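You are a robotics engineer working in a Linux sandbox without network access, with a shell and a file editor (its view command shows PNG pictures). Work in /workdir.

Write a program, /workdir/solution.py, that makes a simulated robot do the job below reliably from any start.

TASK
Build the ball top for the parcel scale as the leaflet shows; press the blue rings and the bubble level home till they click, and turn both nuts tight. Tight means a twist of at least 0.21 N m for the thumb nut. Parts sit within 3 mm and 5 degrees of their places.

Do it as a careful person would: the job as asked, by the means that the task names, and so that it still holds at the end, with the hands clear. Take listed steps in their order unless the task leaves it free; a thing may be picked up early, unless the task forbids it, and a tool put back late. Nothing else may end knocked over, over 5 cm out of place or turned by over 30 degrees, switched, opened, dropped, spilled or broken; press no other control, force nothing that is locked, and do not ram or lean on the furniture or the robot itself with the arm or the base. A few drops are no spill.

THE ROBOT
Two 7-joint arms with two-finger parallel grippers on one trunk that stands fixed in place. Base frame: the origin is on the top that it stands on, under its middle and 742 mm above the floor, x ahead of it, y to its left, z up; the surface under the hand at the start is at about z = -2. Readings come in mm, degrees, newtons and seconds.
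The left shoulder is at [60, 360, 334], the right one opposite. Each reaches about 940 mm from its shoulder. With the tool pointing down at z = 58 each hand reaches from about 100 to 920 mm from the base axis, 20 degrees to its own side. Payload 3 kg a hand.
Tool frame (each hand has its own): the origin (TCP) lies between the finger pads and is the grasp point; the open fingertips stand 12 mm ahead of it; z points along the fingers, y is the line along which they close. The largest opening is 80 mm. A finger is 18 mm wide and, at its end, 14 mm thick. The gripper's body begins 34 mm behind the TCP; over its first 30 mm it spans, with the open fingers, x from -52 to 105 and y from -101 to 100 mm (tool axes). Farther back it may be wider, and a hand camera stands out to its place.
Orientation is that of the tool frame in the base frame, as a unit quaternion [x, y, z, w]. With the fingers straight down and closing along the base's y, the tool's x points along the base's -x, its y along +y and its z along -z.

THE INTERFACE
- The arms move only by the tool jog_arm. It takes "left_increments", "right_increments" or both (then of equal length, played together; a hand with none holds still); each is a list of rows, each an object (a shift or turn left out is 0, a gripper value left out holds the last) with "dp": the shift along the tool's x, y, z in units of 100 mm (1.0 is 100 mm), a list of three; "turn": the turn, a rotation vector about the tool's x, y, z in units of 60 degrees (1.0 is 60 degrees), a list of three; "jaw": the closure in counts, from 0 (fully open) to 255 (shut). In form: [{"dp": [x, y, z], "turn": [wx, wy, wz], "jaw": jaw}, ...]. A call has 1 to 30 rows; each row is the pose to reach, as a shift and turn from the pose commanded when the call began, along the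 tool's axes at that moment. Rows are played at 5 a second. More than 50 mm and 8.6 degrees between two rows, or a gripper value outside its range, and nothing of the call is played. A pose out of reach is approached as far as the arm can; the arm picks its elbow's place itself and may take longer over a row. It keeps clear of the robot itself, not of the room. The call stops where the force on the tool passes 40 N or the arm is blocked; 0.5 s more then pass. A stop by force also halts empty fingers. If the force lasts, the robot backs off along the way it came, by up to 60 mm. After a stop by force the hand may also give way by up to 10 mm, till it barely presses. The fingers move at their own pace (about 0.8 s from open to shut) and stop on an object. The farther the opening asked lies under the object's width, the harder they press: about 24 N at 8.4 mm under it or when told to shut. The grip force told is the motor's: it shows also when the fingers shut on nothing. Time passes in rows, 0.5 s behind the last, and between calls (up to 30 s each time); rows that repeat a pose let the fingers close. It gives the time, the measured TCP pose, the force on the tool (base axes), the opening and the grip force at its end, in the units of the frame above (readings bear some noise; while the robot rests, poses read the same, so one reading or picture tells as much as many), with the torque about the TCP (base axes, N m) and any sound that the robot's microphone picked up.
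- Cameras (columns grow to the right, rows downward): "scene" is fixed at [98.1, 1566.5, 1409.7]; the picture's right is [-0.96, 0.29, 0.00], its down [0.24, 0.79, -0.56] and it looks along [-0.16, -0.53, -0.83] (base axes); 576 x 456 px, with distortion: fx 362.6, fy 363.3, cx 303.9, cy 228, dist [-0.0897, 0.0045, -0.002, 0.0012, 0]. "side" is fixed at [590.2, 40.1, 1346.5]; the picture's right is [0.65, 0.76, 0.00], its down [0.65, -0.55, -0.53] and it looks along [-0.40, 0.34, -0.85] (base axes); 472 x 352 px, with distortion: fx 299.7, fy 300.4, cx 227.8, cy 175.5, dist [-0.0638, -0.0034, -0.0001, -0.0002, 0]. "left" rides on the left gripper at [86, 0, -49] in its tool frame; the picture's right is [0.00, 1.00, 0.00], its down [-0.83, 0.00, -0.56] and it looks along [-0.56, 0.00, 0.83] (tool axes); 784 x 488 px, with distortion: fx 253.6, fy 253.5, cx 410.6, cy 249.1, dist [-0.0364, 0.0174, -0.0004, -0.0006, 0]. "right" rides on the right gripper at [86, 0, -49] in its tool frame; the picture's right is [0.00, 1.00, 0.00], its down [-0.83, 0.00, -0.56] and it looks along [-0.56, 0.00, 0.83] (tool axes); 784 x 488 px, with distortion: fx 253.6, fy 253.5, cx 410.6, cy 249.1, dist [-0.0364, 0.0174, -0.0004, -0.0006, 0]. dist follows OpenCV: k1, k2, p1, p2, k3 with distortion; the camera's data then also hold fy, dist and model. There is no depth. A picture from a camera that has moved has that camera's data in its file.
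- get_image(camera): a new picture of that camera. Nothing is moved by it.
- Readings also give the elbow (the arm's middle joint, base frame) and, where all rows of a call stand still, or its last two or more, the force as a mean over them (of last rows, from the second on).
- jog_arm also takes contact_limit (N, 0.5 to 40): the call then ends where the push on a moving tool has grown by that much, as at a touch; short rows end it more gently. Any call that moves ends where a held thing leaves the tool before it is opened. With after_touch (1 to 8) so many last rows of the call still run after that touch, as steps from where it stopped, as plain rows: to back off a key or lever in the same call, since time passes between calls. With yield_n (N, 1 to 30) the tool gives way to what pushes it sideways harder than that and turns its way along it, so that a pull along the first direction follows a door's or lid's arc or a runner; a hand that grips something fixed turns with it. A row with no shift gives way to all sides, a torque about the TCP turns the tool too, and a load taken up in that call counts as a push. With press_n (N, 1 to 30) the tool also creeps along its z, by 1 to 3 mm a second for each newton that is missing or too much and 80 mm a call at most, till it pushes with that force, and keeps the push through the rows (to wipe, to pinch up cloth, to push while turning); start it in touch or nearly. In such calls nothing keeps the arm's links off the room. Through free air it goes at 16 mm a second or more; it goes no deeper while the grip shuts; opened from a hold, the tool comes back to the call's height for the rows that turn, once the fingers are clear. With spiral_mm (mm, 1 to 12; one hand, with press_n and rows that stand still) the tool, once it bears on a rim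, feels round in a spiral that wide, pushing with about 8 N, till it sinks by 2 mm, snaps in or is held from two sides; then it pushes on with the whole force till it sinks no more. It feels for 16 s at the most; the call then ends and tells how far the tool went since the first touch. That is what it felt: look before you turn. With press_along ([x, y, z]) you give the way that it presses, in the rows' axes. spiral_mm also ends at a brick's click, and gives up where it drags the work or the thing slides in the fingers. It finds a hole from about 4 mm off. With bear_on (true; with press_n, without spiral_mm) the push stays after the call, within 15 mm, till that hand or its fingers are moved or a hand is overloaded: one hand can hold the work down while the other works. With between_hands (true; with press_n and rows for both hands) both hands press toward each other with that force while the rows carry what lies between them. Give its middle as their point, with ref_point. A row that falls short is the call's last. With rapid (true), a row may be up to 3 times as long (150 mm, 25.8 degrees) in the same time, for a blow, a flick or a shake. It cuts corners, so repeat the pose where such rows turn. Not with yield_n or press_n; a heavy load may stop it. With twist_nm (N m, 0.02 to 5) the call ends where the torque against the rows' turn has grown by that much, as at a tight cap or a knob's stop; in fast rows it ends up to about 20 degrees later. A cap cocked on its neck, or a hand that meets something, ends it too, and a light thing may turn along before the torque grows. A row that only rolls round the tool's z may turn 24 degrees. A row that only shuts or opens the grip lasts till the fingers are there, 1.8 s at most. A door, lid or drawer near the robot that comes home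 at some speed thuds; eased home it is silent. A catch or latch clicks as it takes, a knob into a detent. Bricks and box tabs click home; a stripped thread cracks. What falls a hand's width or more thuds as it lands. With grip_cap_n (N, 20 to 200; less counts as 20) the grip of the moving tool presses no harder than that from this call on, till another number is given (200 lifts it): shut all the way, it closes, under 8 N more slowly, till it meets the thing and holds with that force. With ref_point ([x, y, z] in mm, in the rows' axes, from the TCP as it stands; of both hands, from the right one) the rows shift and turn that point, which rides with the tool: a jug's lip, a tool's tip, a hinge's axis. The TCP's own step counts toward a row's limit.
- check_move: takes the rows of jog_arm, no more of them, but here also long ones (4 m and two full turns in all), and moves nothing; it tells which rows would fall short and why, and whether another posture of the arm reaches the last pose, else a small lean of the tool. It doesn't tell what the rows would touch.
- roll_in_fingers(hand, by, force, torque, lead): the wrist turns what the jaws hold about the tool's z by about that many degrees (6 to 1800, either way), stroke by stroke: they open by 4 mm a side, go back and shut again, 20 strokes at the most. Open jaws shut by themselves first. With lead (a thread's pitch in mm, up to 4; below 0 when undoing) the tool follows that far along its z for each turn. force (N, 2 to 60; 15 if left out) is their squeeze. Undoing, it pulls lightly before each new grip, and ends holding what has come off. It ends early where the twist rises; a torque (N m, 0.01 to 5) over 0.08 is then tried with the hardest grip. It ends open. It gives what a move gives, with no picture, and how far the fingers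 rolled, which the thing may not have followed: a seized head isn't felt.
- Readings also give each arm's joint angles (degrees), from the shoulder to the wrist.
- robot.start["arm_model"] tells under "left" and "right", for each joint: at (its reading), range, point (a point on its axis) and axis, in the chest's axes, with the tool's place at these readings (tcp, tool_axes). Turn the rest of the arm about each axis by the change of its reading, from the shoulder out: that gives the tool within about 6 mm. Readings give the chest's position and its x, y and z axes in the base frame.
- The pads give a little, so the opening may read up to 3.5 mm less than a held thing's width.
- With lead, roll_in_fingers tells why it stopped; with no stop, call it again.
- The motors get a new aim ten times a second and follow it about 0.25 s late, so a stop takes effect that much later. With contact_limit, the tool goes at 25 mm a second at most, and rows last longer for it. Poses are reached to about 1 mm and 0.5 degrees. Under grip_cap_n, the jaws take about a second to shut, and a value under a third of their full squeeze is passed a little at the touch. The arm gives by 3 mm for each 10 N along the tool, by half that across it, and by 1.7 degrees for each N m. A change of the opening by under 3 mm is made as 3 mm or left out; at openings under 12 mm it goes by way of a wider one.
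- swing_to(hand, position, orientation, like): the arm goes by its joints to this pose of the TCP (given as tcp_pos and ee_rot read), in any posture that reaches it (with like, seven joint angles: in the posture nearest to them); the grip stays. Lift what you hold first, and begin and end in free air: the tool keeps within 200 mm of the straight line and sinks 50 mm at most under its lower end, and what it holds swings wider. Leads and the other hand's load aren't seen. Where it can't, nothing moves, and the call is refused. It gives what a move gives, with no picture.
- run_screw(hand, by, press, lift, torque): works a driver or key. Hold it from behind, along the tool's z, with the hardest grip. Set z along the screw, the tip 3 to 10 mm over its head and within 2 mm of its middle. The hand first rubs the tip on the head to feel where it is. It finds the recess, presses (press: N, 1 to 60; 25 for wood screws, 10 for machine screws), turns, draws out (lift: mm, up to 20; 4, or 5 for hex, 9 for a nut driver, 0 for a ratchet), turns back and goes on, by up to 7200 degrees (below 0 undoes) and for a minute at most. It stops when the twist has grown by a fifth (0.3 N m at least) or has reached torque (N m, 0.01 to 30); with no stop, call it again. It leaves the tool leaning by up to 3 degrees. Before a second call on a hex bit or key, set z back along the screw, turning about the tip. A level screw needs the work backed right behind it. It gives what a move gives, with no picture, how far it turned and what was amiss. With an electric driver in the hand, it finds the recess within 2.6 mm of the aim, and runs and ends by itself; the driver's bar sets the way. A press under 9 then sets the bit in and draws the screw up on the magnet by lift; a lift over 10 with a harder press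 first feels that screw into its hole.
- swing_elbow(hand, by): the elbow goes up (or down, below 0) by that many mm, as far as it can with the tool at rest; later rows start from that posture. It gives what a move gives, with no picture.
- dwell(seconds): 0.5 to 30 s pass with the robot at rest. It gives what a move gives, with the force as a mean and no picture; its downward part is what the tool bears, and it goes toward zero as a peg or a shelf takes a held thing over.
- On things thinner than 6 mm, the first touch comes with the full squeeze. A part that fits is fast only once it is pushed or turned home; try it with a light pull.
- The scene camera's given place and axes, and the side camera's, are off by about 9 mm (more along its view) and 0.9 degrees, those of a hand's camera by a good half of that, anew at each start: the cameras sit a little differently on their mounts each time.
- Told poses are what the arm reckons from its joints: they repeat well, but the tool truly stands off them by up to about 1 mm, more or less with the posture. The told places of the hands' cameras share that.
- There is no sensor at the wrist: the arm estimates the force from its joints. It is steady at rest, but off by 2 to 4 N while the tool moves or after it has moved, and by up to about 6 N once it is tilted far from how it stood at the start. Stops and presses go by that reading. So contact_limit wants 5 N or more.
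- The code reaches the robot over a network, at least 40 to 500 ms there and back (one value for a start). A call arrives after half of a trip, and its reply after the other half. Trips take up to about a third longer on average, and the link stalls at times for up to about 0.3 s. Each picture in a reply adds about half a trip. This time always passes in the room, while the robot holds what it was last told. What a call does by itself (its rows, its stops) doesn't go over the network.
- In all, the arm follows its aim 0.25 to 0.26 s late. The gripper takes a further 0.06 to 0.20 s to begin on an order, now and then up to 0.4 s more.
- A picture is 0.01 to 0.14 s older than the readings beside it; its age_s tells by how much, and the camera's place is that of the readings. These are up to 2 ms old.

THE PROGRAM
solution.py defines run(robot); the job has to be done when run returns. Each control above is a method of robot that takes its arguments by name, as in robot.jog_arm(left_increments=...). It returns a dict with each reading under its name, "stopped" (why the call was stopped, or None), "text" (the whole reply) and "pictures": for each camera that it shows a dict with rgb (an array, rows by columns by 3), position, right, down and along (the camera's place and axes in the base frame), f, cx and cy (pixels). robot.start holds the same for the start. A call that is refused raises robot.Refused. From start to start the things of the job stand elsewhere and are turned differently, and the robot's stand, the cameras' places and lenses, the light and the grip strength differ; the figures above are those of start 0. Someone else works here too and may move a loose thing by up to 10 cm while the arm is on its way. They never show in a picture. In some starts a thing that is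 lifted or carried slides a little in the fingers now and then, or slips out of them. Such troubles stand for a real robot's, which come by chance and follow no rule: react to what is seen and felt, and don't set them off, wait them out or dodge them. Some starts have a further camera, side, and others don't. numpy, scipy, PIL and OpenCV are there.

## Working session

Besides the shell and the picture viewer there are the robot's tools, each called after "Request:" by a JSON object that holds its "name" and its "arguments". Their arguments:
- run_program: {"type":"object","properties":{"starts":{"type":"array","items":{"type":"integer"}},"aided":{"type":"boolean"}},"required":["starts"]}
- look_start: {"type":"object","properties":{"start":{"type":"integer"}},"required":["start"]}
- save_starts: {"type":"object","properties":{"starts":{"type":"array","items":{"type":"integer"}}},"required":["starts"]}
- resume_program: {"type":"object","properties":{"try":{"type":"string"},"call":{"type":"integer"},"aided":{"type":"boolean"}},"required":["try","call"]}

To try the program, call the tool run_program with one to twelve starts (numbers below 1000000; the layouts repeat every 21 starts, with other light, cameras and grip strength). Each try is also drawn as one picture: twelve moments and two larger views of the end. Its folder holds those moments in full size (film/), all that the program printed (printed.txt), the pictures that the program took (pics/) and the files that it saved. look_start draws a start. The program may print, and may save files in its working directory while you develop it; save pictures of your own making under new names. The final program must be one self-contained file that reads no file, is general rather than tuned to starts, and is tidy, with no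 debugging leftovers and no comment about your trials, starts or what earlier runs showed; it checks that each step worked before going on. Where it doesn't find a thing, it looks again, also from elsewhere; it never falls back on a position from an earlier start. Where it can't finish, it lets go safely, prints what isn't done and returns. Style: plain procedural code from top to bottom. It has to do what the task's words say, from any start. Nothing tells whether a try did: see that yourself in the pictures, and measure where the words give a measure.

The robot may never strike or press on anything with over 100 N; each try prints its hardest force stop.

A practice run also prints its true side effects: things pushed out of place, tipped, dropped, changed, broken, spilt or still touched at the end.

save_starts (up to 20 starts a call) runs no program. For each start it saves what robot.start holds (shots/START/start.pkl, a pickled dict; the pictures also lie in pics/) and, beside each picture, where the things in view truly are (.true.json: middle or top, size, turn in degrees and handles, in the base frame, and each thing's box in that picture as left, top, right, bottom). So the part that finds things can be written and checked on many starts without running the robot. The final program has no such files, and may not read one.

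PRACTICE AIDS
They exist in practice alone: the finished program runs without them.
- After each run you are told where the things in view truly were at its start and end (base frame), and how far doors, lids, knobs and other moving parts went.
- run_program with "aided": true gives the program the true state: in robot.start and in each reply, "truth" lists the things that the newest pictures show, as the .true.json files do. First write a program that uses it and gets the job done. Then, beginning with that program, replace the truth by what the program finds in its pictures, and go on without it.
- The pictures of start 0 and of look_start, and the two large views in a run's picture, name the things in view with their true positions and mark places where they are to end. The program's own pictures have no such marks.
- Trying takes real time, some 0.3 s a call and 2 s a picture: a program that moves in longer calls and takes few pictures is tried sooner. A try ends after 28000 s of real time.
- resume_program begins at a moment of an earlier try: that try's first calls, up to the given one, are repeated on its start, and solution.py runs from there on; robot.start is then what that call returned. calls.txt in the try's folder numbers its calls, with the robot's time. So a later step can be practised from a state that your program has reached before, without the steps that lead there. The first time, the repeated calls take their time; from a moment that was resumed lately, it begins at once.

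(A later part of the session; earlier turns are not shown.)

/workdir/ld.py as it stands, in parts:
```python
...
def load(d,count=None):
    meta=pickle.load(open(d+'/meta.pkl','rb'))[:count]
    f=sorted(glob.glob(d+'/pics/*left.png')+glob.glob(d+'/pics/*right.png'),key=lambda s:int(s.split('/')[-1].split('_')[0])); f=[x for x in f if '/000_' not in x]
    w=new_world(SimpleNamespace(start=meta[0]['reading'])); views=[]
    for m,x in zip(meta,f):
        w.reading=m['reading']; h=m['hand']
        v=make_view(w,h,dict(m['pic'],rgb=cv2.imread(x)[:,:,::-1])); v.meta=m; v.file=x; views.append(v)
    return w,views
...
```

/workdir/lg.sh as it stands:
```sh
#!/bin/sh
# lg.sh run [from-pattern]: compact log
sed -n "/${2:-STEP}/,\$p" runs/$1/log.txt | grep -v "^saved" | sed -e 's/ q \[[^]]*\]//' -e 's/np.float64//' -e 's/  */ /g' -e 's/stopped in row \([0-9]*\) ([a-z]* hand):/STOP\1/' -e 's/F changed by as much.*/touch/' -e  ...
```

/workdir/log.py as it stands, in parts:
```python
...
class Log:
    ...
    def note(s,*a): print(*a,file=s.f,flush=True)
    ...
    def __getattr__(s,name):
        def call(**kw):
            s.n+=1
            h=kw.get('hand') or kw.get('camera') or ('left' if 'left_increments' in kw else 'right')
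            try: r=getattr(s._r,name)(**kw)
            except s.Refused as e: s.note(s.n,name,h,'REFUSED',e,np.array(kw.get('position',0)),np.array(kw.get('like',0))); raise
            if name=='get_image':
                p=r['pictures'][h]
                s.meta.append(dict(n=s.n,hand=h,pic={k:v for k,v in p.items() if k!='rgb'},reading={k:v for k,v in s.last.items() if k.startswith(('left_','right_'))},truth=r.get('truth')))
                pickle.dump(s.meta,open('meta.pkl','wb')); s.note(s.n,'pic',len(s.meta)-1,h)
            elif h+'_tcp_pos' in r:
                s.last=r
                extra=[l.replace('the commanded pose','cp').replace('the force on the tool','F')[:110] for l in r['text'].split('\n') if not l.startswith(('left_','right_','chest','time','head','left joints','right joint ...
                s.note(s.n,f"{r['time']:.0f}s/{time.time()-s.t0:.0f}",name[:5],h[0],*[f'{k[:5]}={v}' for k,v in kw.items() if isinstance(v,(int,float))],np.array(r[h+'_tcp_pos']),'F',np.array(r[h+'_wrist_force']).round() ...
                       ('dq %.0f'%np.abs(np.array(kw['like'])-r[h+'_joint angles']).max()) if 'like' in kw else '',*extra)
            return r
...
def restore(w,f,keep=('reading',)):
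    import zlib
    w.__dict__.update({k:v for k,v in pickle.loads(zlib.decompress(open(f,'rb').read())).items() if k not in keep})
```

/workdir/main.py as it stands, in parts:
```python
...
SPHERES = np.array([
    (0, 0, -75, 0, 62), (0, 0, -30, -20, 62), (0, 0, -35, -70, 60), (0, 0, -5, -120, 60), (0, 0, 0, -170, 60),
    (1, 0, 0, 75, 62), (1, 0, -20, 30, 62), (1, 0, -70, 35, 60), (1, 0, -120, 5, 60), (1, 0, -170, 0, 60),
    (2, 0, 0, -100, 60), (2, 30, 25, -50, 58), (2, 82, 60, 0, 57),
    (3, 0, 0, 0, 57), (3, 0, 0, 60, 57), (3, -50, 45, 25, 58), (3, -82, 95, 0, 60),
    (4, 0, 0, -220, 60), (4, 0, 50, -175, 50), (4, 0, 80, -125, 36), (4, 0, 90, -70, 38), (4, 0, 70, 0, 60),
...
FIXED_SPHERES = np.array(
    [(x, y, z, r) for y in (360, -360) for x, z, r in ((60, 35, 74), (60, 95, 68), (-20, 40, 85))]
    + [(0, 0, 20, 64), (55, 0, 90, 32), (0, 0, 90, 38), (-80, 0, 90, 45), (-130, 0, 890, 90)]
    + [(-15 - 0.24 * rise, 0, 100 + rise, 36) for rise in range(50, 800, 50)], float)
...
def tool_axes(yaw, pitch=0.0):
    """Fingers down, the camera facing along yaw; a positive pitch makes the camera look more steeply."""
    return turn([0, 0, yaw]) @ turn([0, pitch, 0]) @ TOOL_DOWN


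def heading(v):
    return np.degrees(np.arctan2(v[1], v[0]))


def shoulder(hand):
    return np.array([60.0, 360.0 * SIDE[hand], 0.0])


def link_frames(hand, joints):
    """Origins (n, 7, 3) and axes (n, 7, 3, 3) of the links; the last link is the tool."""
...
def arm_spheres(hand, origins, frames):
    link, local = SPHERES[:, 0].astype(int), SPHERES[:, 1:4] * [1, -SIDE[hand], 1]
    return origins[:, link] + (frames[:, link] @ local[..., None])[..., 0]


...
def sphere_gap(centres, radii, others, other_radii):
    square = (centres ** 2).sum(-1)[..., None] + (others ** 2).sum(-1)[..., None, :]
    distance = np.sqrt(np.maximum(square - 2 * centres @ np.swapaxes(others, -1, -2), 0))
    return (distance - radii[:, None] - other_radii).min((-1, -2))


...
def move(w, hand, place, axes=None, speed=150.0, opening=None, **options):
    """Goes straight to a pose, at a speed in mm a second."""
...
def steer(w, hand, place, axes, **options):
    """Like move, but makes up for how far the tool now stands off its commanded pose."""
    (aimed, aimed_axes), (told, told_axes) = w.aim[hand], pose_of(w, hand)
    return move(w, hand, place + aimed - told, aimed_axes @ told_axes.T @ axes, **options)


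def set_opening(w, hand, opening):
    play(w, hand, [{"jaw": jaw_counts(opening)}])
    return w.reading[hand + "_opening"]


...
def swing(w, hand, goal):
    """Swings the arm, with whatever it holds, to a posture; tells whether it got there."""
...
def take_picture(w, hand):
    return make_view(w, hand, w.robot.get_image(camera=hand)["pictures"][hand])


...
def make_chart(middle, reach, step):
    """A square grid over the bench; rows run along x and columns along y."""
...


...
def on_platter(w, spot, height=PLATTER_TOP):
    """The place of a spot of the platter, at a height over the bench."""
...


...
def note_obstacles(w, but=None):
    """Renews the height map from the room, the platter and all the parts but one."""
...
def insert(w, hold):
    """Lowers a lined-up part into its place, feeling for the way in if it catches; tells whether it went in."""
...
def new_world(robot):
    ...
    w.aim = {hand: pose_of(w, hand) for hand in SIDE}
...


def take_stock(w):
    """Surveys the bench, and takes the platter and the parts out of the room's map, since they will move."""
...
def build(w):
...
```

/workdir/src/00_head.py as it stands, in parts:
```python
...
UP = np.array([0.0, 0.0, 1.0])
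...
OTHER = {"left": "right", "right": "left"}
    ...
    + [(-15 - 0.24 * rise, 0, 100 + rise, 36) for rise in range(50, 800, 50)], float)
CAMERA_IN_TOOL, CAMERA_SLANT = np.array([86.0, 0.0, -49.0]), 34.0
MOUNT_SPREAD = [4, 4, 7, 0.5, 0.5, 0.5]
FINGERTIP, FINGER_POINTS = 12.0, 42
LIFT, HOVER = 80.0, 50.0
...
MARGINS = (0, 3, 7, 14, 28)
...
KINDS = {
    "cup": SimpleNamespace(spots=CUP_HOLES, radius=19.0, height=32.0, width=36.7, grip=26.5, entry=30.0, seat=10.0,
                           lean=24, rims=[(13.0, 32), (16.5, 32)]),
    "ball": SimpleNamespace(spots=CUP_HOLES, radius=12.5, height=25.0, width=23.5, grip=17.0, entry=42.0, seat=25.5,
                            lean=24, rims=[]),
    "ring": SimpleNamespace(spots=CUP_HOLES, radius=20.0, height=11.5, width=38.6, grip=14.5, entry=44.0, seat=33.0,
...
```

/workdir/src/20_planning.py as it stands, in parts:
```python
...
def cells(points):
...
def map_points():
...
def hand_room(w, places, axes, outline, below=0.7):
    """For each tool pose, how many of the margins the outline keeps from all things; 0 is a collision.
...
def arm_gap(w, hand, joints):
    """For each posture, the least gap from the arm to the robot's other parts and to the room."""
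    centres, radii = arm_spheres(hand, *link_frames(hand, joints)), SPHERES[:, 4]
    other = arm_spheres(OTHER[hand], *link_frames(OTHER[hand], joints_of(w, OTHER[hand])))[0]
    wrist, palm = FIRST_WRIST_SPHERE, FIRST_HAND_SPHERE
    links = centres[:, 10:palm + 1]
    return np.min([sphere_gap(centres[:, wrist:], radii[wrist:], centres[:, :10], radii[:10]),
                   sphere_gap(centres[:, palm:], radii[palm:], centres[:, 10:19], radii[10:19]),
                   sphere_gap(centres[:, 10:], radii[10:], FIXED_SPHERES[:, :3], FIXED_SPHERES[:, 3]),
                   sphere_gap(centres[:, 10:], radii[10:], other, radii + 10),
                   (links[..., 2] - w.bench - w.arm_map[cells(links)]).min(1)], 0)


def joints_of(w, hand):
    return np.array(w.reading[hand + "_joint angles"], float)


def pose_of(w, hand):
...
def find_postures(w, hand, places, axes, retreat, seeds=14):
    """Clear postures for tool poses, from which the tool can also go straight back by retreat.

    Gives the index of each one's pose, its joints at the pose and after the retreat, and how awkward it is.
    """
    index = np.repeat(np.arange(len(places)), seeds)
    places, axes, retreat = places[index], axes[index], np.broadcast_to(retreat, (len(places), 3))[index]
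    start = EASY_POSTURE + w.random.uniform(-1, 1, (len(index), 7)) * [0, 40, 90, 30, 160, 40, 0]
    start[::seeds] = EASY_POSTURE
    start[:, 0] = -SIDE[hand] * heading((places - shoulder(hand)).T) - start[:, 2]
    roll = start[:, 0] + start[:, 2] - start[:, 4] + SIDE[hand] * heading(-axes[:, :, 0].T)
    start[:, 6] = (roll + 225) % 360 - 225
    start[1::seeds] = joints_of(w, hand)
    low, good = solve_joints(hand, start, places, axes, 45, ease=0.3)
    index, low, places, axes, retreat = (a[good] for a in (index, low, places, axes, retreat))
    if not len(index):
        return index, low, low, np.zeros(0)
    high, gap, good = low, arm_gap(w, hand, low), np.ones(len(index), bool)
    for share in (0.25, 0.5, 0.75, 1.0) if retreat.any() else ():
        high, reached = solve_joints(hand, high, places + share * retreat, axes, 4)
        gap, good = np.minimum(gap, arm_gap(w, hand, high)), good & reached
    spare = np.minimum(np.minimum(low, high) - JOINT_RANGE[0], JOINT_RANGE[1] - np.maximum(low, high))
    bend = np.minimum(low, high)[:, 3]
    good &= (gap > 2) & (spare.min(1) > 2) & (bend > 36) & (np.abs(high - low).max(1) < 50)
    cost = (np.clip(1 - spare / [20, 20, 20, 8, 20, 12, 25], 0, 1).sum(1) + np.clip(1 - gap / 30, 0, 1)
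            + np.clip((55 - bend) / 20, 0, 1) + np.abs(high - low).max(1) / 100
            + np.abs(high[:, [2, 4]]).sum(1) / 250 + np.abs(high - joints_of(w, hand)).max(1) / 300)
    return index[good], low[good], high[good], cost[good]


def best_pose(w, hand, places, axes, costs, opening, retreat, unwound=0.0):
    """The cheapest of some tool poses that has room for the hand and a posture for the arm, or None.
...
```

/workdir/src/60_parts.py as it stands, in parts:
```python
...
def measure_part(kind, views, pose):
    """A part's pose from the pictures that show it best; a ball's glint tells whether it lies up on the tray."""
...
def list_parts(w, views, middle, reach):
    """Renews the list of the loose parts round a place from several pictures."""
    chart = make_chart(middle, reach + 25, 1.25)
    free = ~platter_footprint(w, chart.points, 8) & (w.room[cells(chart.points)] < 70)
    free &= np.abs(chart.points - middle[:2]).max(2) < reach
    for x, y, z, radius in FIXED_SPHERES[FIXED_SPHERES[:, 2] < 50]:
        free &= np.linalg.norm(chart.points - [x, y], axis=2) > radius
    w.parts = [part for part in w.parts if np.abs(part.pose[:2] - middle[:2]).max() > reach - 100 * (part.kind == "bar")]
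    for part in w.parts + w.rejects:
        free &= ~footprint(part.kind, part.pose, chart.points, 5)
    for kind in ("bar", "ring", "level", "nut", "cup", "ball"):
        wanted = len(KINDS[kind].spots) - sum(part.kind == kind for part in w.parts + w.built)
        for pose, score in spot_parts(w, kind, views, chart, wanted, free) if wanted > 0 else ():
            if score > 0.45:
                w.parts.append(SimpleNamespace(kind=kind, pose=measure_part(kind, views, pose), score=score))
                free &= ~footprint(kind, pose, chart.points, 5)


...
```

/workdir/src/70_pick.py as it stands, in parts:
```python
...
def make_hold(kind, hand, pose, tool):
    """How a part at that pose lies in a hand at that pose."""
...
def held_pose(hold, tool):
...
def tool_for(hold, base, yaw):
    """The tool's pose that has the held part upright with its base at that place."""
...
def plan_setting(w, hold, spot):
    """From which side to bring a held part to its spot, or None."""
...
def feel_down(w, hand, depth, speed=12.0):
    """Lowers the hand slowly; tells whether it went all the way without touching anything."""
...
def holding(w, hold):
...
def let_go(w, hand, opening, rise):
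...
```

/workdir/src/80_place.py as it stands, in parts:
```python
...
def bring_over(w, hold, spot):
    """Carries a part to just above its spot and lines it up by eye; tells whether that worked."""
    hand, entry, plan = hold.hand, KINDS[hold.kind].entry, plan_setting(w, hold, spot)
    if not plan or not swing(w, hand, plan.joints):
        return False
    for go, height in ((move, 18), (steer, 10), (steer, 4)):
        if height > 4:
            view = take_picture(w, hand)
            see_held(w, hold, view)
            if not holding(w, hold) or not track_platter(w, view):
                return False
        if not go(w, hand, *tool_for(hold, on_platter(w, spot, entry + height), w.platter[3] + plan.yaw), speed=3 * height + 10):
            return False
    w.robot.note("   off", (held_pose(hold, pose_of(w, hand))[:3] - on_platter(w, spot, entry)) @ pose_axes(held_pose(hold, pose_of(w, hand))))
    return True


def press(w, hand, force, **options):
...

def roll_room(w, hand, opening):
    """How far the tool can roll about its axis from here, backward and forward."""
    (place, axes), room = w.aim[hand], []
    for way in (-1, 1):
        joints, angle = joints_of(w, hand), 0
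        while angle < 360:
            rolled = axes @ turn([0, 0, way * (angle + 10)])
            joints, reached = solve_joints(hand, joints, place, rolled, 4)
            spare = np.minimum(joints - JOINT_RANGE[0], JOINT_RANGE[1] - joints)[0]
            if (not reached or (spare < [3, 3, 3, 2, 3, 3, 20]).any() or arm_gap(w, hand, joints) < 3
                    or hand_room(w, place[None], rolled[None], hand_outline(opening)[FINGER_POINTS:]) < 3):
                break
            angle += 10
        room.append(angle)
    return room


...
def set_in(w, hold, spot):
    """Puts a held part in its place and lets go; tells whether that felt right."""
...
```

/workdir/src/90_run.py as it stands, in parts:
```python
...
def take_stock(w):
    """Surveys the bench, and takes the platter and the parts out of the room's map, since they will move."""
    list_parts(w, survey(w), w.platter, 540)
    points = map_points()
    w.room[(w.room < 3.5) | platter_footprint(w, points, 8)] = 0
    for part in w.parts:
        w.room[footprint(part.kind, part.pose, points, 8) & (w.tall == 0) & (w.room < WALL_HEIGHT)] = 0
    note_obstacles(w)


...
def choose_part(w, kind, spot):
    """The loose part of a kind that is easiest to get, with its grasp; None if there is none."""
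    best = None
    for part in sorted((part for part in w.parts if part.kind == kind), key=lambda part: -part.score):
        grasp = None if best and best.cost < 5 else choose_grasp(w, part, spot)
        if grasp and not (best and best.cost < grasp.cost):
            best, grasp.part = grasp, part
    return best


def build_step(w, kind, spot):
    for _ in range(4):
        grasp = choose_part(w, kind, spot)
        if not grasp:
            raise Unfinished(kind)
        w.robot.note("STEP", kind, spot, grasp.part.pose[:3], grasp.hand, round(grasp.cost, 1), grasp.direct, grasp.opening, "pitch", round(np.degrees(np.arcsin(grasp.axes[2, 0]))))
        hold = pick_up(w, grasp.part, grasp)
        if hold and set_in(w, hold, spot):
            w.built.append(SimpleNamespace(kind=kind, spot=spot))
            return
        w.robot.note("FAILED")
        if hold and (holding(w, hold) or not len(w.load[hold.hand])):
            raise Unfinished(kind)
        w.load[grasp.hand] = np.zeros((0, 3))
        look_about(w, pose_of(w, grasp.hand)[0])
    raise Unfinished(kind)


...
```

Request:
{"name": "resume_program", "arguments": {"try": "018_start1", "call": 282, "aided": true}}

```text
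start 1: the program crashed; ended at 592 s after 38 calls; force stops 0; side effects: bt ring0 is still touched; picture: runs/019_start1/film.png
truly, at the start (base frame, mm): ball top platter middle [404.0, 522.0, 26.0], turned -101.0 degrees; ball cup middle [260.0, 491.0, 9.0], turned -15.0 degrees; steel ball middle [428.0, 734.0, 5.0], turned 107.0 degrees; ball cup middle [206.0, 679.0, 9.0], turned 63.0 degrees; steel ball middle [430.0, 293.0, 5.0], turned -121.0 degrees; ball cup middle [292.0, 789.0, 9.0], turned 128.0 degrees; steel ball middle [283.0, 561.0, 5.0], turned 81.0 degrees; ball cup middle [361.0, 785.0, 9.0], turned 97.0 degrees; steel ball middle [515.0, 192.0, 5.0], turned 163.0 degrees; ball cup middle [591.0, 649.0, 9.0], turned -136.0 degrees; steel ball middle [511.0, 244.0, 5.0], turned 163.0 degrees; stop bar middle [639.0, 723.0, 6.0], turned 176.0 degrees; retaining ring middle [279.0, 363.0, -1.0], turned 88.0 degrees; retaining ring middle [283.0, 262.0, -1.0], turned -3.0 degrees; retaining ring middle [354.0, 327.0, -1.0], turned 60.0 degrees; retaining ring middle [178.0, 457.0, -1.0], turned 115.0 degrees
truly, at the end (base frame, mm): ball top platter middle [404.0, 522.0, 26.0], turned -101.0 degrees; ball cup middle [368.0, 609.0, 19.0], turned 102.0 degrees; steel ball middle [409.0, 439.0, 31.0], turned 16.0 degrees; ball cup middle [396.0, 523.0, 19.0], turned 64.0 degrees; steel ball middle [438.0, 596.0, 31.0], turned 21.0 degrees; ball cup middle [438.0, 596.0, 19.0], turned 167.0 degrees; steel ball middle [397.0, 523.0, 31.0], turned -133.0 degrees; ball cup middle [410.0, 439.0, 19.0], turned 36.0 degrees; steel ball middle [338.0, 452.0, 31.0], turned -48.0 degrees; ball cup middle [338.0, 453.0, 19.0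], turned 143.0 degrees; steel ball middle [368.0, 609.0, 31.0], turned 22.0 degrees; stop bar middle [639.0, 723.0, 6.0], turned 176.0 degrees; retaining ring middle [438.0, 594.0, 45.0], turned 138.0 degrees; retaining ring middle [283.0, 262.0, -1.0], turned -3.0 degrees; retaining ring middle [438.0, 596.0, 33.0], turned 49.0 degrees; retaining ring middle [178.0, 457.0, -1.0], turned 115.0 degrees
Traceback (most recent call last):
  File "solution.py", line 8, in run
    build(w)
    ~~~~~^^^
  File "/workdir/main.py", line 1376, in build
    build_step(w, kind, spot)
    ~~~~~~~~~~^^^^^^^^^^^^^^^
  File "/workdir/main.py", line 1365, in build_step
    raise Unfinished(kind)
main.Unfinished: ring
```

```bash
cd /workdir && ./lg.sh 019_start1 | grep -E "^ |STEP|STOP|FAIL|heard|reach|press" | grep -v platter | head -120; ./lg.sh 019_start1 | tail -9
```

```text
STEP ring (-80, 20) [353.8 327.4 -6.1] left 5.4 True 52.0 pitch 0
 seen again ring 0.0 0.03 0.22 [-0.4 -2.2 -0.]
FAILED
 looked about 5 [('ring', 283.0, 262.0, 0.9), ('ring', 279.0, 364.0, 0.9), ('ring', 177.0, 459.0, 0.87), ('ring', 196.0, 297.0, 0.87), ('nut', 338.0, 237.0, 0.85), ('nut', 438.0, 239.0, 0.81
STEP ring (-80, 20) [279.2 363.6 -6.9] left 7.7 True 52.0 pitch 0
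 seen again ring 0.88 0.8 0.95 [-0.1 -0.7 -0.1]
 held ring 0.51 0.72 [0.3 0.1 -0.2] [0. -0.1]
 held ring 0.55 0.88 [0.4 -0. -0.5] [0. -0.]
 off [-0.3 -0.2 4.2]
35 583s/77 l conta=6 [439. 595.2 52.8] F [1 1 0] Mz 0.02 op 38.9 STOP3 touch
36 585s/80 l conta=6 [439. 595.3 52.8] F [0 1 0] Mz -0.07 op 38.9 STOP3 touch
 base 45.3
37 591s/95 l press=6 spira=3 [438. 593.5 53.7] F [1 2 -1] Mz 0.06 op 38.9 went: [-1.3, -2.1, 0.7] STOP8 it sank and bears again, or is held from two sides; cp is now the measured one
38 592s/98 l conta=6 [438.6 594.1 52.9] F [0 2 2] Mz -0.11 op 38.9 STOP3 touch
 base 45.4
FAILED
34 582s/75 l [439.2 595.5 55.7] F [1 0 0] Mz 0.08 op 38.9 
 off [-0.3 -0.2 4.2]
35 583s/77 l conta=6 [439. 595.2 52.8] F [1 1 0] Mz 0.02 op 38.9 STOP3 touch
36 585s/80 l conta=6 [439. 595.3 52.8] F [0 1 0] Mz -0.07 op 38.9 STOP3 touch
 base 45.3
37 591s/95 l press=6 spira=3 [438. 593.5 53.7] F [1 2 -1] Mz 0.06 op 38.9 went: [-1.3, -2.1, 0.7] STOP8 it sank and bears again, or is held from two sides; cp is now the measured one
38 592s/98 l conta=6 [438.6 594.1 52.9] F [0 2 2] Mz -0.11 op 38.9 STOP3 touch
 base 45.4
FAILED
```

```bash
cd /workdir && wc -l runs/018_start1/calls.txt; grep -c REFUSED runs/018_start1/log.txt; sed -i 's/except s.Refused as e: s.note(/except s.Refused as e: s.n-=1; s.note(/' log.py && cat > solution.py <<'E'
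import sys,os; sys.path.insert(0,'/workdir')
from main import *
from log import Log,restore
def run(robot):
    robot=Log(robot); w=new_world(robot)
    if robot.start['time']>5:
        f=open('/workdir/resume.txt').read().strip(); robot.n=int(f.split('state')[-1][:-2])+(robot.start is not robot._r.start); restore(w,f); note_obstacles(w)
    else: take_stock(w)
    try: build(w)
    except Unfinished as e: print('UNFINISHED',e)
E
cp solution.py sol_dev.py; cp runs/018_start1/state147.z runs/018_start1/state270.z; echo /workdir/runs/018_start1/state270.z > resume.txt; sed -n 269,272p runs/018_start1/calls.txt; grep -B3 "saved 147" runs/018_start1/log.txt | cut -c1-60
```

```text
291 runs/018_start1/calls.txt
12
269 478.6 s jog_arm
270 478.9 s get_image
271 488.4 s jog_arm
272 492.4 s swing_to
145 477s/179 jog_a l [338.7 452.9  49.3] F [ 0 -1  0] Mz 0.2
146 479s/180 jog_a l [337.9 453.1 102.4] F [ 0 -2  0] Mz 0.0
147 pic 27 left
saved 147
```

Request:
{"name": "resume_program", "arguments": {"try": "018_start1", "call": 270, "aided": true}}

```text
start 1: the program ran to its end; ended at 793 s after 225 calls; force stops 0; side effects: none; picture: runs/020_start1/film.png
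truly, at the start (base frame, mm): ball top platter middle [404.0, 522.0, 26.0], turned -101.0 degrees; ball cup middle [260.0, 491.0, 9.0], turned -15.0 degrees; steel ball middle [428.0, 734.0, 5.0], turned 107.0 degrees; ball cup middle [206.0, 679.0, 9.0], turned 63.0 degrees; steel ball middle [430.0, 293.0, 5.0], turned -121.0 degrees; ball cup middle [292.0, 789.0, 9.0], turned 128.0 degrees; steel ball middle [283.0, 561.0, 5.0], turned 81.0 degrees; ball cup middle [361.0, 785.0, 9.0], turned 97.0 degrees; steel ball middle [515.0, 192.0, 5.0], turned 163.0 degrees; ball cup middle [591.0, 649.0, 9.0], turned -136.0 degrees; steel ball middle [511.0, 244.0, 5.0], turned 163.0 degrees; stop bar middle [639.0, 723.0, 6.0], turned 176.0 degrees; retaining ring middle [279.0, 363.0, -1.0], turned 88.0 degrees; retaining ring middle [283.0, 262.0, -1.0], turned -3.0 degrees; retaining ring middle [354.0, 327.0, -1.0], turned 60.0 degrees; retaining ring middle [178.0, 457.0, -1.0], turned 115.0 degrees
truly, at the end (base frame, mm): ball top platter middle [404.0, 522.0, 26.0], turned -101.0 degrees; ball cup middle [260.0, 489.0, 9.0], turned -15.0 degrees; steel ball middle [409.0, 439.0, 31.0], turned -8.0 degrees; ball cup middle [397.0, 524.0, 19.0], turned 64.0 degrees; ball cup middle [439.0, 597.0, 19.0], turned 157.0 degrees; steel ball middle [397.0, 524.0, 31.0], turned -112.0 degrees; ball cup middle [410.0, 438.0, 19.0], turned 35.0 degrees; steel ball middle [338.0, 453.0, 31.0], turned -48.0 degrees; ball cup middle [338.0, 453.0, 19.0], turned 143.0 degrees; steel ball middle [368.0, 610.0, 14.0], turned 12.0 degrees; stop bar middle [639.0, 723.0, 6.0], turned 176.0 degrees; retaining ring middle [410.0, 438.0, 32.0], turned -20.0 degrees; retaining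 ring middle [397.0, 524.0, 32.0], turned -153.0 degrees; retaining ring middle [439.0, 597.0, 32.0], turned 49.0 degrees; retaining ring middle [178.0, 457.0, -1.0], turned 115.0 degrees; retaining ring middle [196.0, 297.0, -1.0], turned -101.0 degrees
UNFINISHED ring
```

```bash
cd /workdir && ./lg.sh 020_start1 | grep -E "^ |STEP|STOP|FAIL|heard|reach|press" | grep -v platter | head -120; ./lg.sh 020_start1 | tail -5
```

```text
STEP ring (-80, 20) [353.8 327.4 -6.1] left 5.9 True 52.0 pitch 0
 seen again ring 0.81 0.82 0.88 [-0.5 -1.8 -0.1]
 held ring 0.5 0.79 [1.5 0.1 -1.8] [-0. -0.1]
 held ring 0.56 0.73 [0.3 0.1 -1.4] [-0. 0.1]
 off [0.7 0. 3.6]
286 514s/38 l conta=6 [440. 596.4 43.5] F [0 2 1] Mz 0.09 op 38.4 STOP7 touch
 base 35.0
288 518s/44 l press=28 [440. 596.5 41.3] F [-6 -1 25] Mz -0.05 op 38.1 heard: snap
 pressed True 33.0
 in [1.3 -0.5 32.9]
STEP ring (80, 20) [279.7 363.9 -5.7] left 7.8 True 52.0 pitch -12
 seen again ring 0.87 0.85 0.8 [-0.9 -0. -0.1]
 held ring 0.69 1.0 [0.5 -0.1 -0.2] [0. 0.4]
 held ring 0.62 0.87 [1.4 0.4 -1.1] [0. 0.2]
 off [-0.3 -0. 4.4]
310 564s/89 l conta=6 [410.2 439.5 47.6] F [0 -1 0] Mz 0.06 op 38.6 STOP7 touch
311 565s/91 l conta=6 [410.3 439.5 47.6] F [0 -1 0] Mz 0.09 op 38.6 STOP1 touch
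 base 35.0
312 568s/96 l press=28 [411.9 439.7 41.8] F [-3 -5 26] Mz 0.14 op 38.1 heard: snap
 pressed True 29.2
 in [-2.2 -0.3 29.2]
STEP ring (0, -8) [283.3 262.8 -6.2] left 8.7 True 52.0 pitch 0
 seen again ring 0.86 0.89 0.97 [1.1 -0.5 -0.1]
 held ring 0.54 0.9 [0.9 -0.2 -1.] [-0. 0.2]
 held ring 0.49 0.89 [1.2 0. -0.8] [0. 0.]
 off [0.3 -0.1 3.9]
 base 34.1
333 614s/142 l press=28 [398. 523.5 41.4] F [-8 -2 27] Mz 0.26 op 38.9 heard: snap
 pressed True 29.9
 in [1. -0.3 29.9]
STEP ring (-80, -52) [195.7 297.4 -6.4] left 9.0 True 52.0 pitch 12
FAILED
 looked about 5 [('ring', 196.0, 298.0, 0.91), ('ring', 178.0, 459.0, 0.88), ('nut', 338.0, 237.0, 0.84)]
STEP ring (-80, -52) [196.1 298. -6.3] left 9.0 True 52.0 pitch 12
FAILED
 looked about 5 [('ring', 196.0, 298.0, 0.92), ('ring', 179.0, 459.0, 0.89), ('nut', 338.0, 237.0, 0.84)]
STEP ring (-80, -52) [196.4 298. -6.3] left 9.0 True 52.0 pitch 12
FAILED
 looked about 5 [('ring', 196.0, 298.0, 0.92), ('ring', 178.0, 459.0, 0.88), ('nut', 338.0, 237.0, 0.86)]
STEP ring (-80, -52) [196.1 297.9 -6.3] left 9.8 True 52.0 pitch 12
FAILED
 looked about 5 [('ring', 196.0, 298.0, 0.92), ('ring', 178.0, 459.0, 0.87), ('nut', 338.0, 237.0, 0.87)]
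422 790s/269 swing l [280.1 294.9 201.8] F [2 0 -1] Mz 0.07 op 80.1 dq 0
423 pic 30 left
424 792s/271 swing l [274.4 318. 201.7] F [0 0 0] Mz 0.22 op 80.1 dq 0
425 pic 31 left
 looked about 5 [('ring', 196.0, 298.0, 0.92), ('ring', 178.0, 459.0, 0.87), ('nut', 338.0, 237.0, 0.87)]
```

```bash
cd /workdir && sed -n '/STEP ring (-80, -52)/,$p' runs/020_start1/log.txt | head -22 | cut -c1-170
```

```text
STEP ring (-80, -52) [195.7 297.4  -6.4] left 9.0 True 52.0 pitch 12
337 623s/154 jog_a l [397.4 522.8  94.8] F [0 0 1] Mz -0.02 op 52.1 q [-26   3   0 160   0  17  34] 
337 swing_to left REFUSED it found no way there; nothing moved [195.7 297.4  89.7] [  29.1    6.7  -23.   164.4 -158.2  -21.7 -175. ]
338 627s/156 swing l [408.3 328.   91.3] F [1 1 0] Mz -0.13 op 52.1 q [ -6   5  -4 162 -81  -1 -69] dq 8
338 swing_to left REFUSED it found no way there; nothing moved [195.7 297.4  89.7] [  29.1    6.7  -23.   164.4 -158.2  -21.7 -175. ]
339 629s/157 swing l [306.2 261.7  83.3] F [ 0 -1  0] Mz 0.0 op 52.1 q [   8    6  -10  163 -120  -11 -122] dq 3
339 swing_to left REFUSED it found no way there; nothing moved [195.7 297.4  89.7] [  29.1    6.7  -23.   164.4 -158.2  -21.7 -175. ]
340 631s/158 swing l [246.2 266.3  83.7] F [-1 -1 -1] Mz 0.05 op 52.1 q [  10    6   -6  163 -143  -16 -144] dq 10
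340 swing_to left REFUSED it found no way there; nothing moved [195.7 297.4  89.7] [  29.1    6.7  -23.   164.4 -158.2  -21.7 -175. ]
340 swing_to left REFUSED it found no way there; nothing moved [195.7 297.4  89.7] [  29.1    6.7  -23.   164.4 -158.2  -21.7 -175. ]
340 swing_to left REFUSED it found no way there; nothing moved [219.4 279.7  85.5] [  19.4    6.6  -14.6  163.6 -150.6  -18.9 -159.4]
340 swing_to left REFUSED it found no way there; nothing moved [232.5 272.4  84.3] [  14.5    6.5  -10.4  163.2 -146.8  -17.5 -151.5]
340 swing_to left REFUSED it found no way there; nothing moved [239.4 269.2  83.9] [  12.     6.4   -8.3  163.  -144.9  -16.8 -147.6]
341 635s/161 swing l [385.3 178.2  98.4] F [-1  0  0] Mz -0.05 op 52.1 q [  30    5  -12  156 -104    4 -149] dq 1
341 swing_to left REFUSED it found no way there; nothing moved [195.7 297.4  89.7] [  29.1    6.7  -23.   164.4 -158.2  -21.7 -175. ]
342 637s/162 swing l [295.5 223.9  81.9] F [ 0 -1  0] Mz 0.05 op 52.1 q [  25    6  -13  160 -131   -9 -163] dq 5
342 swing_to left REFUSED it found no way there; nothing moved [195.7 297.4  89.7] [  29.1    6.7  -23.   164.4 -158.2  -21.7 -175. ]
343 639s/163 swing l [245.1 256.8  82. ] F [ 0 -1  0] Mz 0.14 op 52.1 q [  26    6  -17  162 -145  -15 -168] dq 2
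343 swing_to left REFUSED it found no way there; nothing moved [195.7 297.4  89.7] [  29.1    6.7  -23.   164.4 -158.2  -21.7 -175. ]
344 640s/163 swing l [220.1 276.8  84.6] F [ 1 -1  0] Mz 0.11 op 52.1 q [  25    6  -18  163 -152  -18 -172] dq 3
344 swing_to left REFUSED it found no way there; nothing moved [195.7 297.4  89.7] [  29.1    6.7  -23.   164.4 -158.2  -21.7 -175. ]
345 642s/165 swing l [314.4 181.4 132.9] F [-1 -1  0] Mz 0.06 op 52.1 q [  34   -3  -10  156 -151  -10 -160] dq 3
```

```bash
cd /workdir && cat > t12.py <<'E'
from ld import *
import re
seen=set()
for d in sys.argv[1:]:
    for l in open(d+'/log.txt'):
        if 'REFUSED' in l: h=l.split()[2]; g=np.array(re.findall(r'\[([^]]*)\]',l)[1].split(),float); ok=False
        elif ' q [' in l: h={'l':'left','r':'right'}[l.split()[3]]; g=np.array(re.search(r' q \[([^]]*)\]',l)[1].split(),float); ok=True
        else: continue
        o,f=link_frames(h,g); c=arm_spheres(h,o,f); r=SPHERES[:,4]
        gs=[sphere_gap(c[:,20:],r[20:],c[:,:10],r[:10]),sphere_gap(c[:,25:],r[25:],c[:,10:19],r[10:19]),sphere_gap(c[:,10:],r[10:],FIXED_SPHERES[:,:3],FIXED_SPHERES[:,3])]
        if min(gs)<50 and tuple(g) not in seen: print(l.split()[0],'swing' in l,'ok ' if ok else 'REF',g.round().astype(int),o[0,6].round(),[int(x[0]) for x in gs],'yaw',round(heading(-f[0,6,:,0])))
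        seen.add(tuple(g))
E
python t12.py runs/020_start1 runs/018_start1
```

```text
273 True ok  [-64 -49  94 167  83  50  34] [351. 330.  87.] [62, 190, 41] yaw 81
279 False ok  [-63 -48  94 167  81  49  35] [348. 326.  87.] [62, 190, 42] yaw 80
293 True ok  [ -20    5   -8  164 -135  -18   38] [279. 361.  93.] [47, 143, 51] yaw -70
295 False ok  [ -75   24   36  166 -119    3    8] [282. 364.  32.] [48, 167, 41] yaw -70
296 False ok  [ -76   27   36  166 -122    5   10] [273. 358.  25.] [45, 169, 34] yaw -70
297 False ok  [ -77   31   36  164 -124    8   11] [280. 364.  12.] [52, 172, 40] yaw -69
299 False ok  [ -20    5   -8  164 -136  -18   39] [277. 362.  93.] [45, 143, 49] yaw -70
337 True REF [  29    7  -23  164 -158  -22 -175] [195. 297.  90.] [16, 138, 29] yaw 20
340 True ok  [  10    6   -6  163 -143  -16 -144] [245. 264.  85.] [35, 146, 37] yaw 68
340 True REF [  19    7  -15  164 -151  -19 -159] [219. 280.  85.] [19, 142, 23] yaw 44
340 True REF [  14    6  -10  163 -147  -18 -152] [232. 272.  84.] [24, 144, 27] yaw 57
340 True REF [  12    6   -8  163 -145  -17 -148] [240. 269.  84.] [30, 145, 31] yaw 63
344 True ok  [  25    6  -18  163 -152  -18 -172] [226. 278.  86.] [39, 143, 40] yaw 28
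348 True ok  [  25    5  -16  163 -158  -20 -172] [216. 283.  92.] [36, 141, 43] yaw 20
360 True REF [  29    7  -23  164 -158  -22 -175] [196. 298.  90.] [15, 138, 29] yaw 20
363 True REF [  22    4  -16  164 -149  -16 -161] [229. 272.  87.] [27, 146, 29] yaw 43
364 True ok  [  13    3   -7  165 -144  -13 -155] [244. 264.  86.] [33, 150, 33] yaw 54
364 True REF [  18    4  -11  164 -146  -15 -158] [238. 268.  87.] [31, 148, 32] yaw 48
366 True ok  [  16   -6  -12  166 -146  -20 -162] [247. 256. 128.] [40, 141, 54] yaw 45
366 True REF [  22    0  -18  165 -152  -21 -169] [220. 274. 107.] [26, 139, 37] yaw 33
366 True REF [  19   -3  -15  166 -149  -21 -166] [232. 265. 117.] [31, 140, 44] yaw 39
367 True ok  [  13  -13   -2  165 -158  -28 -145] [229. 259. 160.] [26, 130, 65] yaw 43
368 True ok  [  15   -3   -7  165 -157  -25 -161] [212. 271. 124.] [23, 134, 42] yaw 32
368 True REF [  22    2  -15  164 -158  -23 -168] [206. 282. 107.] [24, 136, 36] yaw 26
368 True REF [  19   -1  -11  165 -158  -24 -165] [211. 277. 116.] [25, 135, 40] yaw 29
369 False ok  [  15   -3   -7  165 -158  -25 -160] [211. 274. 124.] [22, 134, 42] yaw 32
380 True REF [  29    7  -23  164 -158  -22 -175] [197. 298.  90.] [16, 138, 30] yaw 20
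383 True ok  [  16    2   -9  165 -138  -11 -149] [259. 252.  88.] [48, 152, 47] yaw 65
383 True REF [  22    4  -16  164 -148  -16 -162] [229. 271.  87.] [28, 146, 30] yaw 42
384 True ok  [  15    3   -9  164 -144  -14 -155] [250. 262.  90.] [40, 149, 41] yaw 54
384 True REF [  19    4  -12  164 -146  -15 -159] [238. 265.  87.] [32, 147, 33] yaw 48
385 True ok  [  19    1   -9  159 -159  -27 -149] [242. 266. 125.] [47, 131, 64] yaw 40
386 True ok  [  17    4   -9  161 -159  -24 -162] [225. 280. 106.] [39, 135, 49] yaw 30
386 True REF [  23    5  -16  163 -159  -23 -168] [209. 289.  97.] [30, 137, 38] yaw 25
387 True ok  [  16    4   -9  162 -159  -23 -165] [221. 284. 102.] [36, 137, 45] yaw 28
391 True ok  [  20    5  -13  163 -156  -19 -172] [223. 283.  90.] [40, 142, 43] yaw 24
392 False ok  [  20    6  -13  162 -156  -20 -171] [225. 282.  90.] [42, 141, 45] yaw 25
403 True REF [  30    6  -24  164 -159  -22 -174] [196. 298.  93.] [15, 138, 31] yaw 20
406 True REF [  22    4  -16  165 -149  -17 -161] [227. 270.  90.] [26, 145, 30] yaw 42
407 True ok  [  15    2   -8  164 -145  -14 -154] [251. 259.  93.] [41, 149, 43] yaw 53
407 True REF [  18    3  -12  164 -147  -16 -158] [237. 265.  90.] [31, 147, 33] yaw 48
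409 True ok  [  12  -12    0  164 -161  -32 -156] [218. 265. 164.] [30, 124, 74] yaw 28
410 True ok  [  12   -3   -4  164 -159  -27 -167] [213. 275. 129.] [34, 131, 53] yaw 24
410 True REF [  21    2  -14  164 -159  -25 -170] [204. 284. 110.] [27, 134, 40] yaw 22
411 True ok  [  12    0   -5  164 -159  -26 -170] [207. 281. 118.] [30, 132, 46] yaw 22
412 True ok  [   2  -13  -12  168 -152  -28 -151] [238. 299. 157.] [12, 130, 52] yaw 63
412 True REF [  16   -4  -18  166 -156  -25 -162] [218. 292. 125.] [17, 134, 37] yaw 42
413 True ok  [   5   -8  -11  167 -153  -27 -158] [228. 293. 141.] [14, 131, 44] yaw 52
414 True ok  [   6   -6  -11  166 -153  -26 -162] [232. 293. 135.] [23, 132, 46] yaw 47
415 False ok  [   7   -6  -10  166 -154  -26 -160] [228. 290. 135.] [21, 132, 45] yaw 46
150 True ok  [-64 -49  94 166  82  50  34] [357. 324.  89.] [68, 190, 41] yaw 80
156 False ok  [-63 -47  94 167  82  48  34] [350. 323.  86.] [62, 190, 46] yaw 79
```

```bash
cd /workdir && python - <<'E'
s=open('src/20_planning.py').read()
old=s[s.index("    return np.min([sphere_gap(centres[:, wrist:]"):s.index("def joints_of")]
s=s.replace(old,'''    return np.min([sphere_gap(centres[:, wrist:], radii[wrist:], centres[:, :10], radii[:10]) - BODY_MARGIN,
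                   sphere_gap(centres[:, palm:], radii[palm:], centres[:, 10:19], radii[10:19]),
                   sphere_gap(centres[:, 10:], radii[10:], FIXED_SPHERES[:, :3], FIXED_SPHERES[:, 3]) - BODY_MARGIN,
                   sphere_gap(centres[:, 10:], radii[10:], other, radii) - BODY_MARGIN,
                   (links[..., 2] - w.bench - w.arm_map[cells(links)]).min(1)], 0)


''')
s=s.replace("np.abs(high[:, [2, 4]]).sum(1) / 250","np.abs(high[:, [2, 4]]).sum(1) / 120")
open('src/20_planning.py','w').write(s)
s=open('src/00_head.py').read()
s=s.replace("CAMERA_IN_TOOL, CAMERA_SLANT","BODY_MARGIN = 38.0\nCAMERA_IN_TOOL, CAMERA_SLANT")
open('src/00_head.py','w').write(s)

s=open('src/70_pick.py').read()
s+='''

def setting_hand(w, kind, spot):
    """The hand that can best set a part of that kind on its spot, or None."""
    for pitch in (0, 12, -12, 24, -24):
        for hand in (w.main, OTHER[w.main]) if abs(pitch) <= KINDS[kind].lean else ():
            if plan_setting(w, make_hold(kind, hand, np.zeros(5), (KINDS[kind].grip * UP, tool_axes(0, pitch))), spot):
                return hand
    return None


def put_down(w, hold, taker):
    """Sets a held part on a free patch of the bench within easy reach of the taker; tells whether it did."""
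    hand, kind = hold.hand, KINDS[hold.kind]
    spots = make_chart(w.platter, 400, 25).points.reshape(-1, 2)
    spots = spots[spots @ w.wall[0] > w.front]
    spots = np.c_[spots, np.full(len(spots), w.bench + 1)]
    tools = [tool_for(hold, spots, yaw) for yaw in range(0, 360, 30)]
    places, axes = np.vstack([tool[0] for tool in tools]), np.repeat([tool[1] for tool in tools], len(spots), 0)
    costs = 4.0 * (len(MARGINS) - hand_room(w, places, axes, w.load[hand], below=0)) ** 2 + w.random.random(len(places))
    costs += sum(((np.linalg.norm(places - shoulder(each), axis=1) - 540) / 130) ** 2 for each in (hand, taker))
    plan = best_pose(w, hand, places, axes, np.where(costs < 30, costs, np.inf), kind.width + 9, LIFT)
    if not plan or not swing(w, hand, plan.joints):
        return False
    move(w, hand, plan.place + 15 * UP, plan.axes, speed=80)
    feel_down(w, hand, 20)
    if not holding(w, hold):
        return False
    pose = held_pose(hold, pose_of(w, hand))
    w.parts.append(SimpleNamespace(kind=hold.kind, pose=np.array([*pose[:2], w.bench, pose[3], 0]), score=2, misses=0))
    let_go(w, hand, kind.width + 9, LIFT)
    note_obstacles(w)
    return True
'''
open('src/70_pick.py','w').write(s)
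s=open('src/60_parts.py').read()
s=s.replace("pose=measure_part(kind, views, pose), score=score))","pose=measure_part(kind, views, pose), score=score, misses=0))")
open('src/60_parts.py','w').write(s)

s=open('src/80_place.py').read()
s=s.replace('''def roll_room(''','''def press_home(w, hand, kind, spot):
    """Presses on a ring or the level with the fingertips; tells whether it clicked."""
    axes = tool_axes(heading(-w.aim[hand][1][:, 0]))
    top = on_platter(w, spot, KINDS[kind].seat + KINDS[kind].height + FINGERTIP)
    move(w, hand, top + 16 * UP, axes, speed=60)
    set_opening(w, hand, 25 if kind == "ring" else 0)
    steer(w, hand, top + 8 * UP, axes, speed=30)
    feel_down(w, hand, 12, speed=8)
    for force in (20, 30):
        if not w.clicked:
            press(w, hand, force)
    w.robot.note("   fingertips", w.clicked, pose_of(w, hand)[0] - top)
    move(w, hand, top + HOVER * UP, axes, speed=100)
    return w.clicked


def roll_room(''')
s=s.replace('''    take_picture(w, hand)
    return done''','''    if hold.kind in ("ring", "level") and not done:
        done = press_home(w, hand, hold.kind, spot)
    take_picture(w, hand)
    w.robot.note("   check", hold.kind, spot)
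    return done''')
open('src/80_place.py','w').write(s)

s=open('src/90_run.py').read()
s=s.replace("    points = map_points()\n","    points, w.front = map_points(), min(pose[:2] @ w.wall[0] for pose in [w.platter] + [part.pose for part in w.parts])\n")
s=s.replace('''        if grasp and not (best and best.cost < grasp.cost):
            best, grasp.part = grasp, part
''','''        if grasp:
            grasp.part, grasp.cost = part, grasp.cost + 6 * part.misses
            best = grasp if not best or grasp.cost < best.cost else best
''')
s=s.replace("for _ in range(4):\n        grasp = choose_part","for _ in range(6):\n        grasp = choose_part")
s=s.replace('''        if hold and set_in(w, hold, spot):''','''        grasp.part.misses += 1
        if hold and not grasp.direct and put_down(w, hold, setting_hand(w, kind, spot) or w.main):
            continue
        if hold and grasp.direct and set_in(w, hold, spot):''')
open('src/90_run.py','w').write(s)
E
sh build.sh
```

```text
(no output)
```

Request:
{"name": "run_program", "arguments": {"starts": [1,2], "aided": true}}

```text
start 1: the program ran to its end; ended at 780 s after 434 calls; force stops 0; side effects: bt ring4 is still touched; picture: runs/021_start1/film.png
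truly, at the start (base frame, mm): ball top platter middle [404.0, 522.0, 26.0], turned -101.0 degrees; ball cup middle [260.0, 491.0, 9.0], turned -15.0 degrees; steel ball middle [428.0, 734.0, 5.0], turned 107.0 degrees; ball cup middle [206.0, 679.0, 9.0], turned 63.0 degrees; steel ball middle [430.0, 293.0, 5.0], turned -121.0 degrees; ball cup middle [292.0, 789.0, 9.0], turned 128.0 degrees; steel ball middle [283.0, 561.0, 5.0], turned 81.0 degrees; ball cup middle [361.0, 785.0, 9.0], turned 97.0 degrees; steel ball middle [515.0, 192.0, 5.0], turned 163.0 degrees; ball cup middle [591.0, 649.0, 9.0], turned -136.0 degrees; steel ball middle [511.0, 244.0, 5.0], turned 163.0 degrees; stop bar middle [639.0, 723.0, 6.0], turned 176.0 degrees; retaining ring middle [279.0, 363.0, -1.0], turned 88.0 degrees; retaining ring middle [283.0, 262.0, -1.0], turned -3.0 degrees; retaining ring middle [354.0, 327.0, -1.0], turned 60.0 degrees; retaining ring middle [178.0, 457.0, -1.0], turned 115.0 degrees
truly, at the end (base frame, mm): ball top platter middle [404.0, 522.0, 26.0], turned -101.0 degrees; ball cup middle [368.0, 610.0, 19.0], turned 14.0 degrees; steel ball middle [339.0, 453.0, 31.0], turned -74.0 degrees; ball cup middle [396.0, 523.0, 19.0], turned 1.0 degrees; ball cup middle [410.0, 439.0, 19.0], turned -4.0 degrees; steel ball middle [410.0, 439.0, 31.0], turned -119.0 degrees; ball cup middle [439.0, 597.0, 19.0], turned 158.0 degrees; steel ball middle [368.0, 610.0, 31.0], turned 3.0 degrees; ball cup middle [338.0, 452.0, 19.0], turned 143.0 degrees; steel ball middle [396.0, 523.0, 31.0], turned -179.0 degrees; stop bar middle [639.0, 723.0, 6.0], turned 176.0 degrees; retaining ring middle [396.0, 523.0, 32.0], turned -168.0 degrees; retaining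 ring middle [410.0, 439.0, 32.0], turned 66.0 degrees; retaining ring middle [439.0, 597.0, 32.0], turned 50.0 degrees; retaining ring middle [368.0, 610.0, 32.0], turned 113.0 degrees; retaining ring middle [338.0, 452.0, 61.0], turned 168.0 degrees
UNFINISHED ring

start 2: the program ran to its end; ended at 900 s after 491 calls; force stops 1, the hardest at 40 N; side effects: bt nut1 is still touched; picture: runs/021_start2/film.png
truly, at the start (base frame, mm): ball top platter middle [468.0, 410.0, 28.0], turned -123.0 degrees; ball cup middle [598.0, 682.0, 11.0], turned 50.0 degrees; steel ball middle [613.0, 314.0, 7.0], turned -81.0 degrees; ball cup middle [331.0, 621.0, 11.0], turned 155.0 degrees; steel ball middle [389.0, 150.0, 7.0], turned -153.0 degrees; ball cup middle [573.0, 560.0, 11.0], turned 94.0 degrees; steel ball middle [485.0, 16.0, 7.0], turned 86.0 degrees; ball cup middle [402.0, 601.0, 11.0], turned 90.0 degrees; steel ball middle [519.0, 597.0, 7.0], turned -129.0 degrees; ball cup middle [270.0, 517.0, 11.0], turned 61.0 degrees; steel ball middle [482.0, 177.0, 13.0], turned 58.0 degrees; stop bar middle [701.0, 524.0, 8.0], turned -123.0 degrees; retaining ring middle [218.0, 410.0, 0.0], turned -25.0 degrees; retaining ring middle [433.0, 101.0, 0.0], turned 90.0 degrees; retaining ring middle [275.0, 287.0, 0.0], turned 52.0 degrees; retaining ring middle [364.0, 246.0, 0.0], turned -28.0 degrees
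truly, at the end (base frame, mm): ball top platter middle [468.0, 411.0, 28.0], turned -123.0 degrees; ball cup middle [528.0, 467.0, 21.0], turned 105.0 degrees; ball cup middle [381.0, 371.0, 21.0], turned -86.0 degrees; steel ball middle [442.0, 333.0, 33.0], turned -137.0 degrees; ball cup middle [462.0, 415.0, 21.0], turned 52.0 degrees; steel ball middle [462.0, 415.0, 33.0], turned 173.0 degrees; ball cup middle [468.0, 506.0, 21.0], turned -143.0 degrees; steel ball middle [528.0, 467.0, 33.0], turned -127.0 degrees; ball cup middle [442.0, 333.0, 21.0], turned -114.0 degrees; steel ball middle [467.0, 506.0, 33.0], turned 126.0 degrees; stop bar middle [527.0, 372.0, 38.0], turned -123.0 degrees; retaining ring middle [381.0, 371.0, 34.0], turned -88.0 degrees; retaining ring middle [462.0, 415.0, 34.0], turned 111.0 degrees; retaining ring middle [468.0, 506.0, 34.0], turned -78.0 degrees; retaining ring middle [528.0, 467.0, 34.0], turned 135.0 degrees; retaining ring middle [442.0, 333.0, 34.0], turned -117.0 degrees
UNFINISHED nut
```

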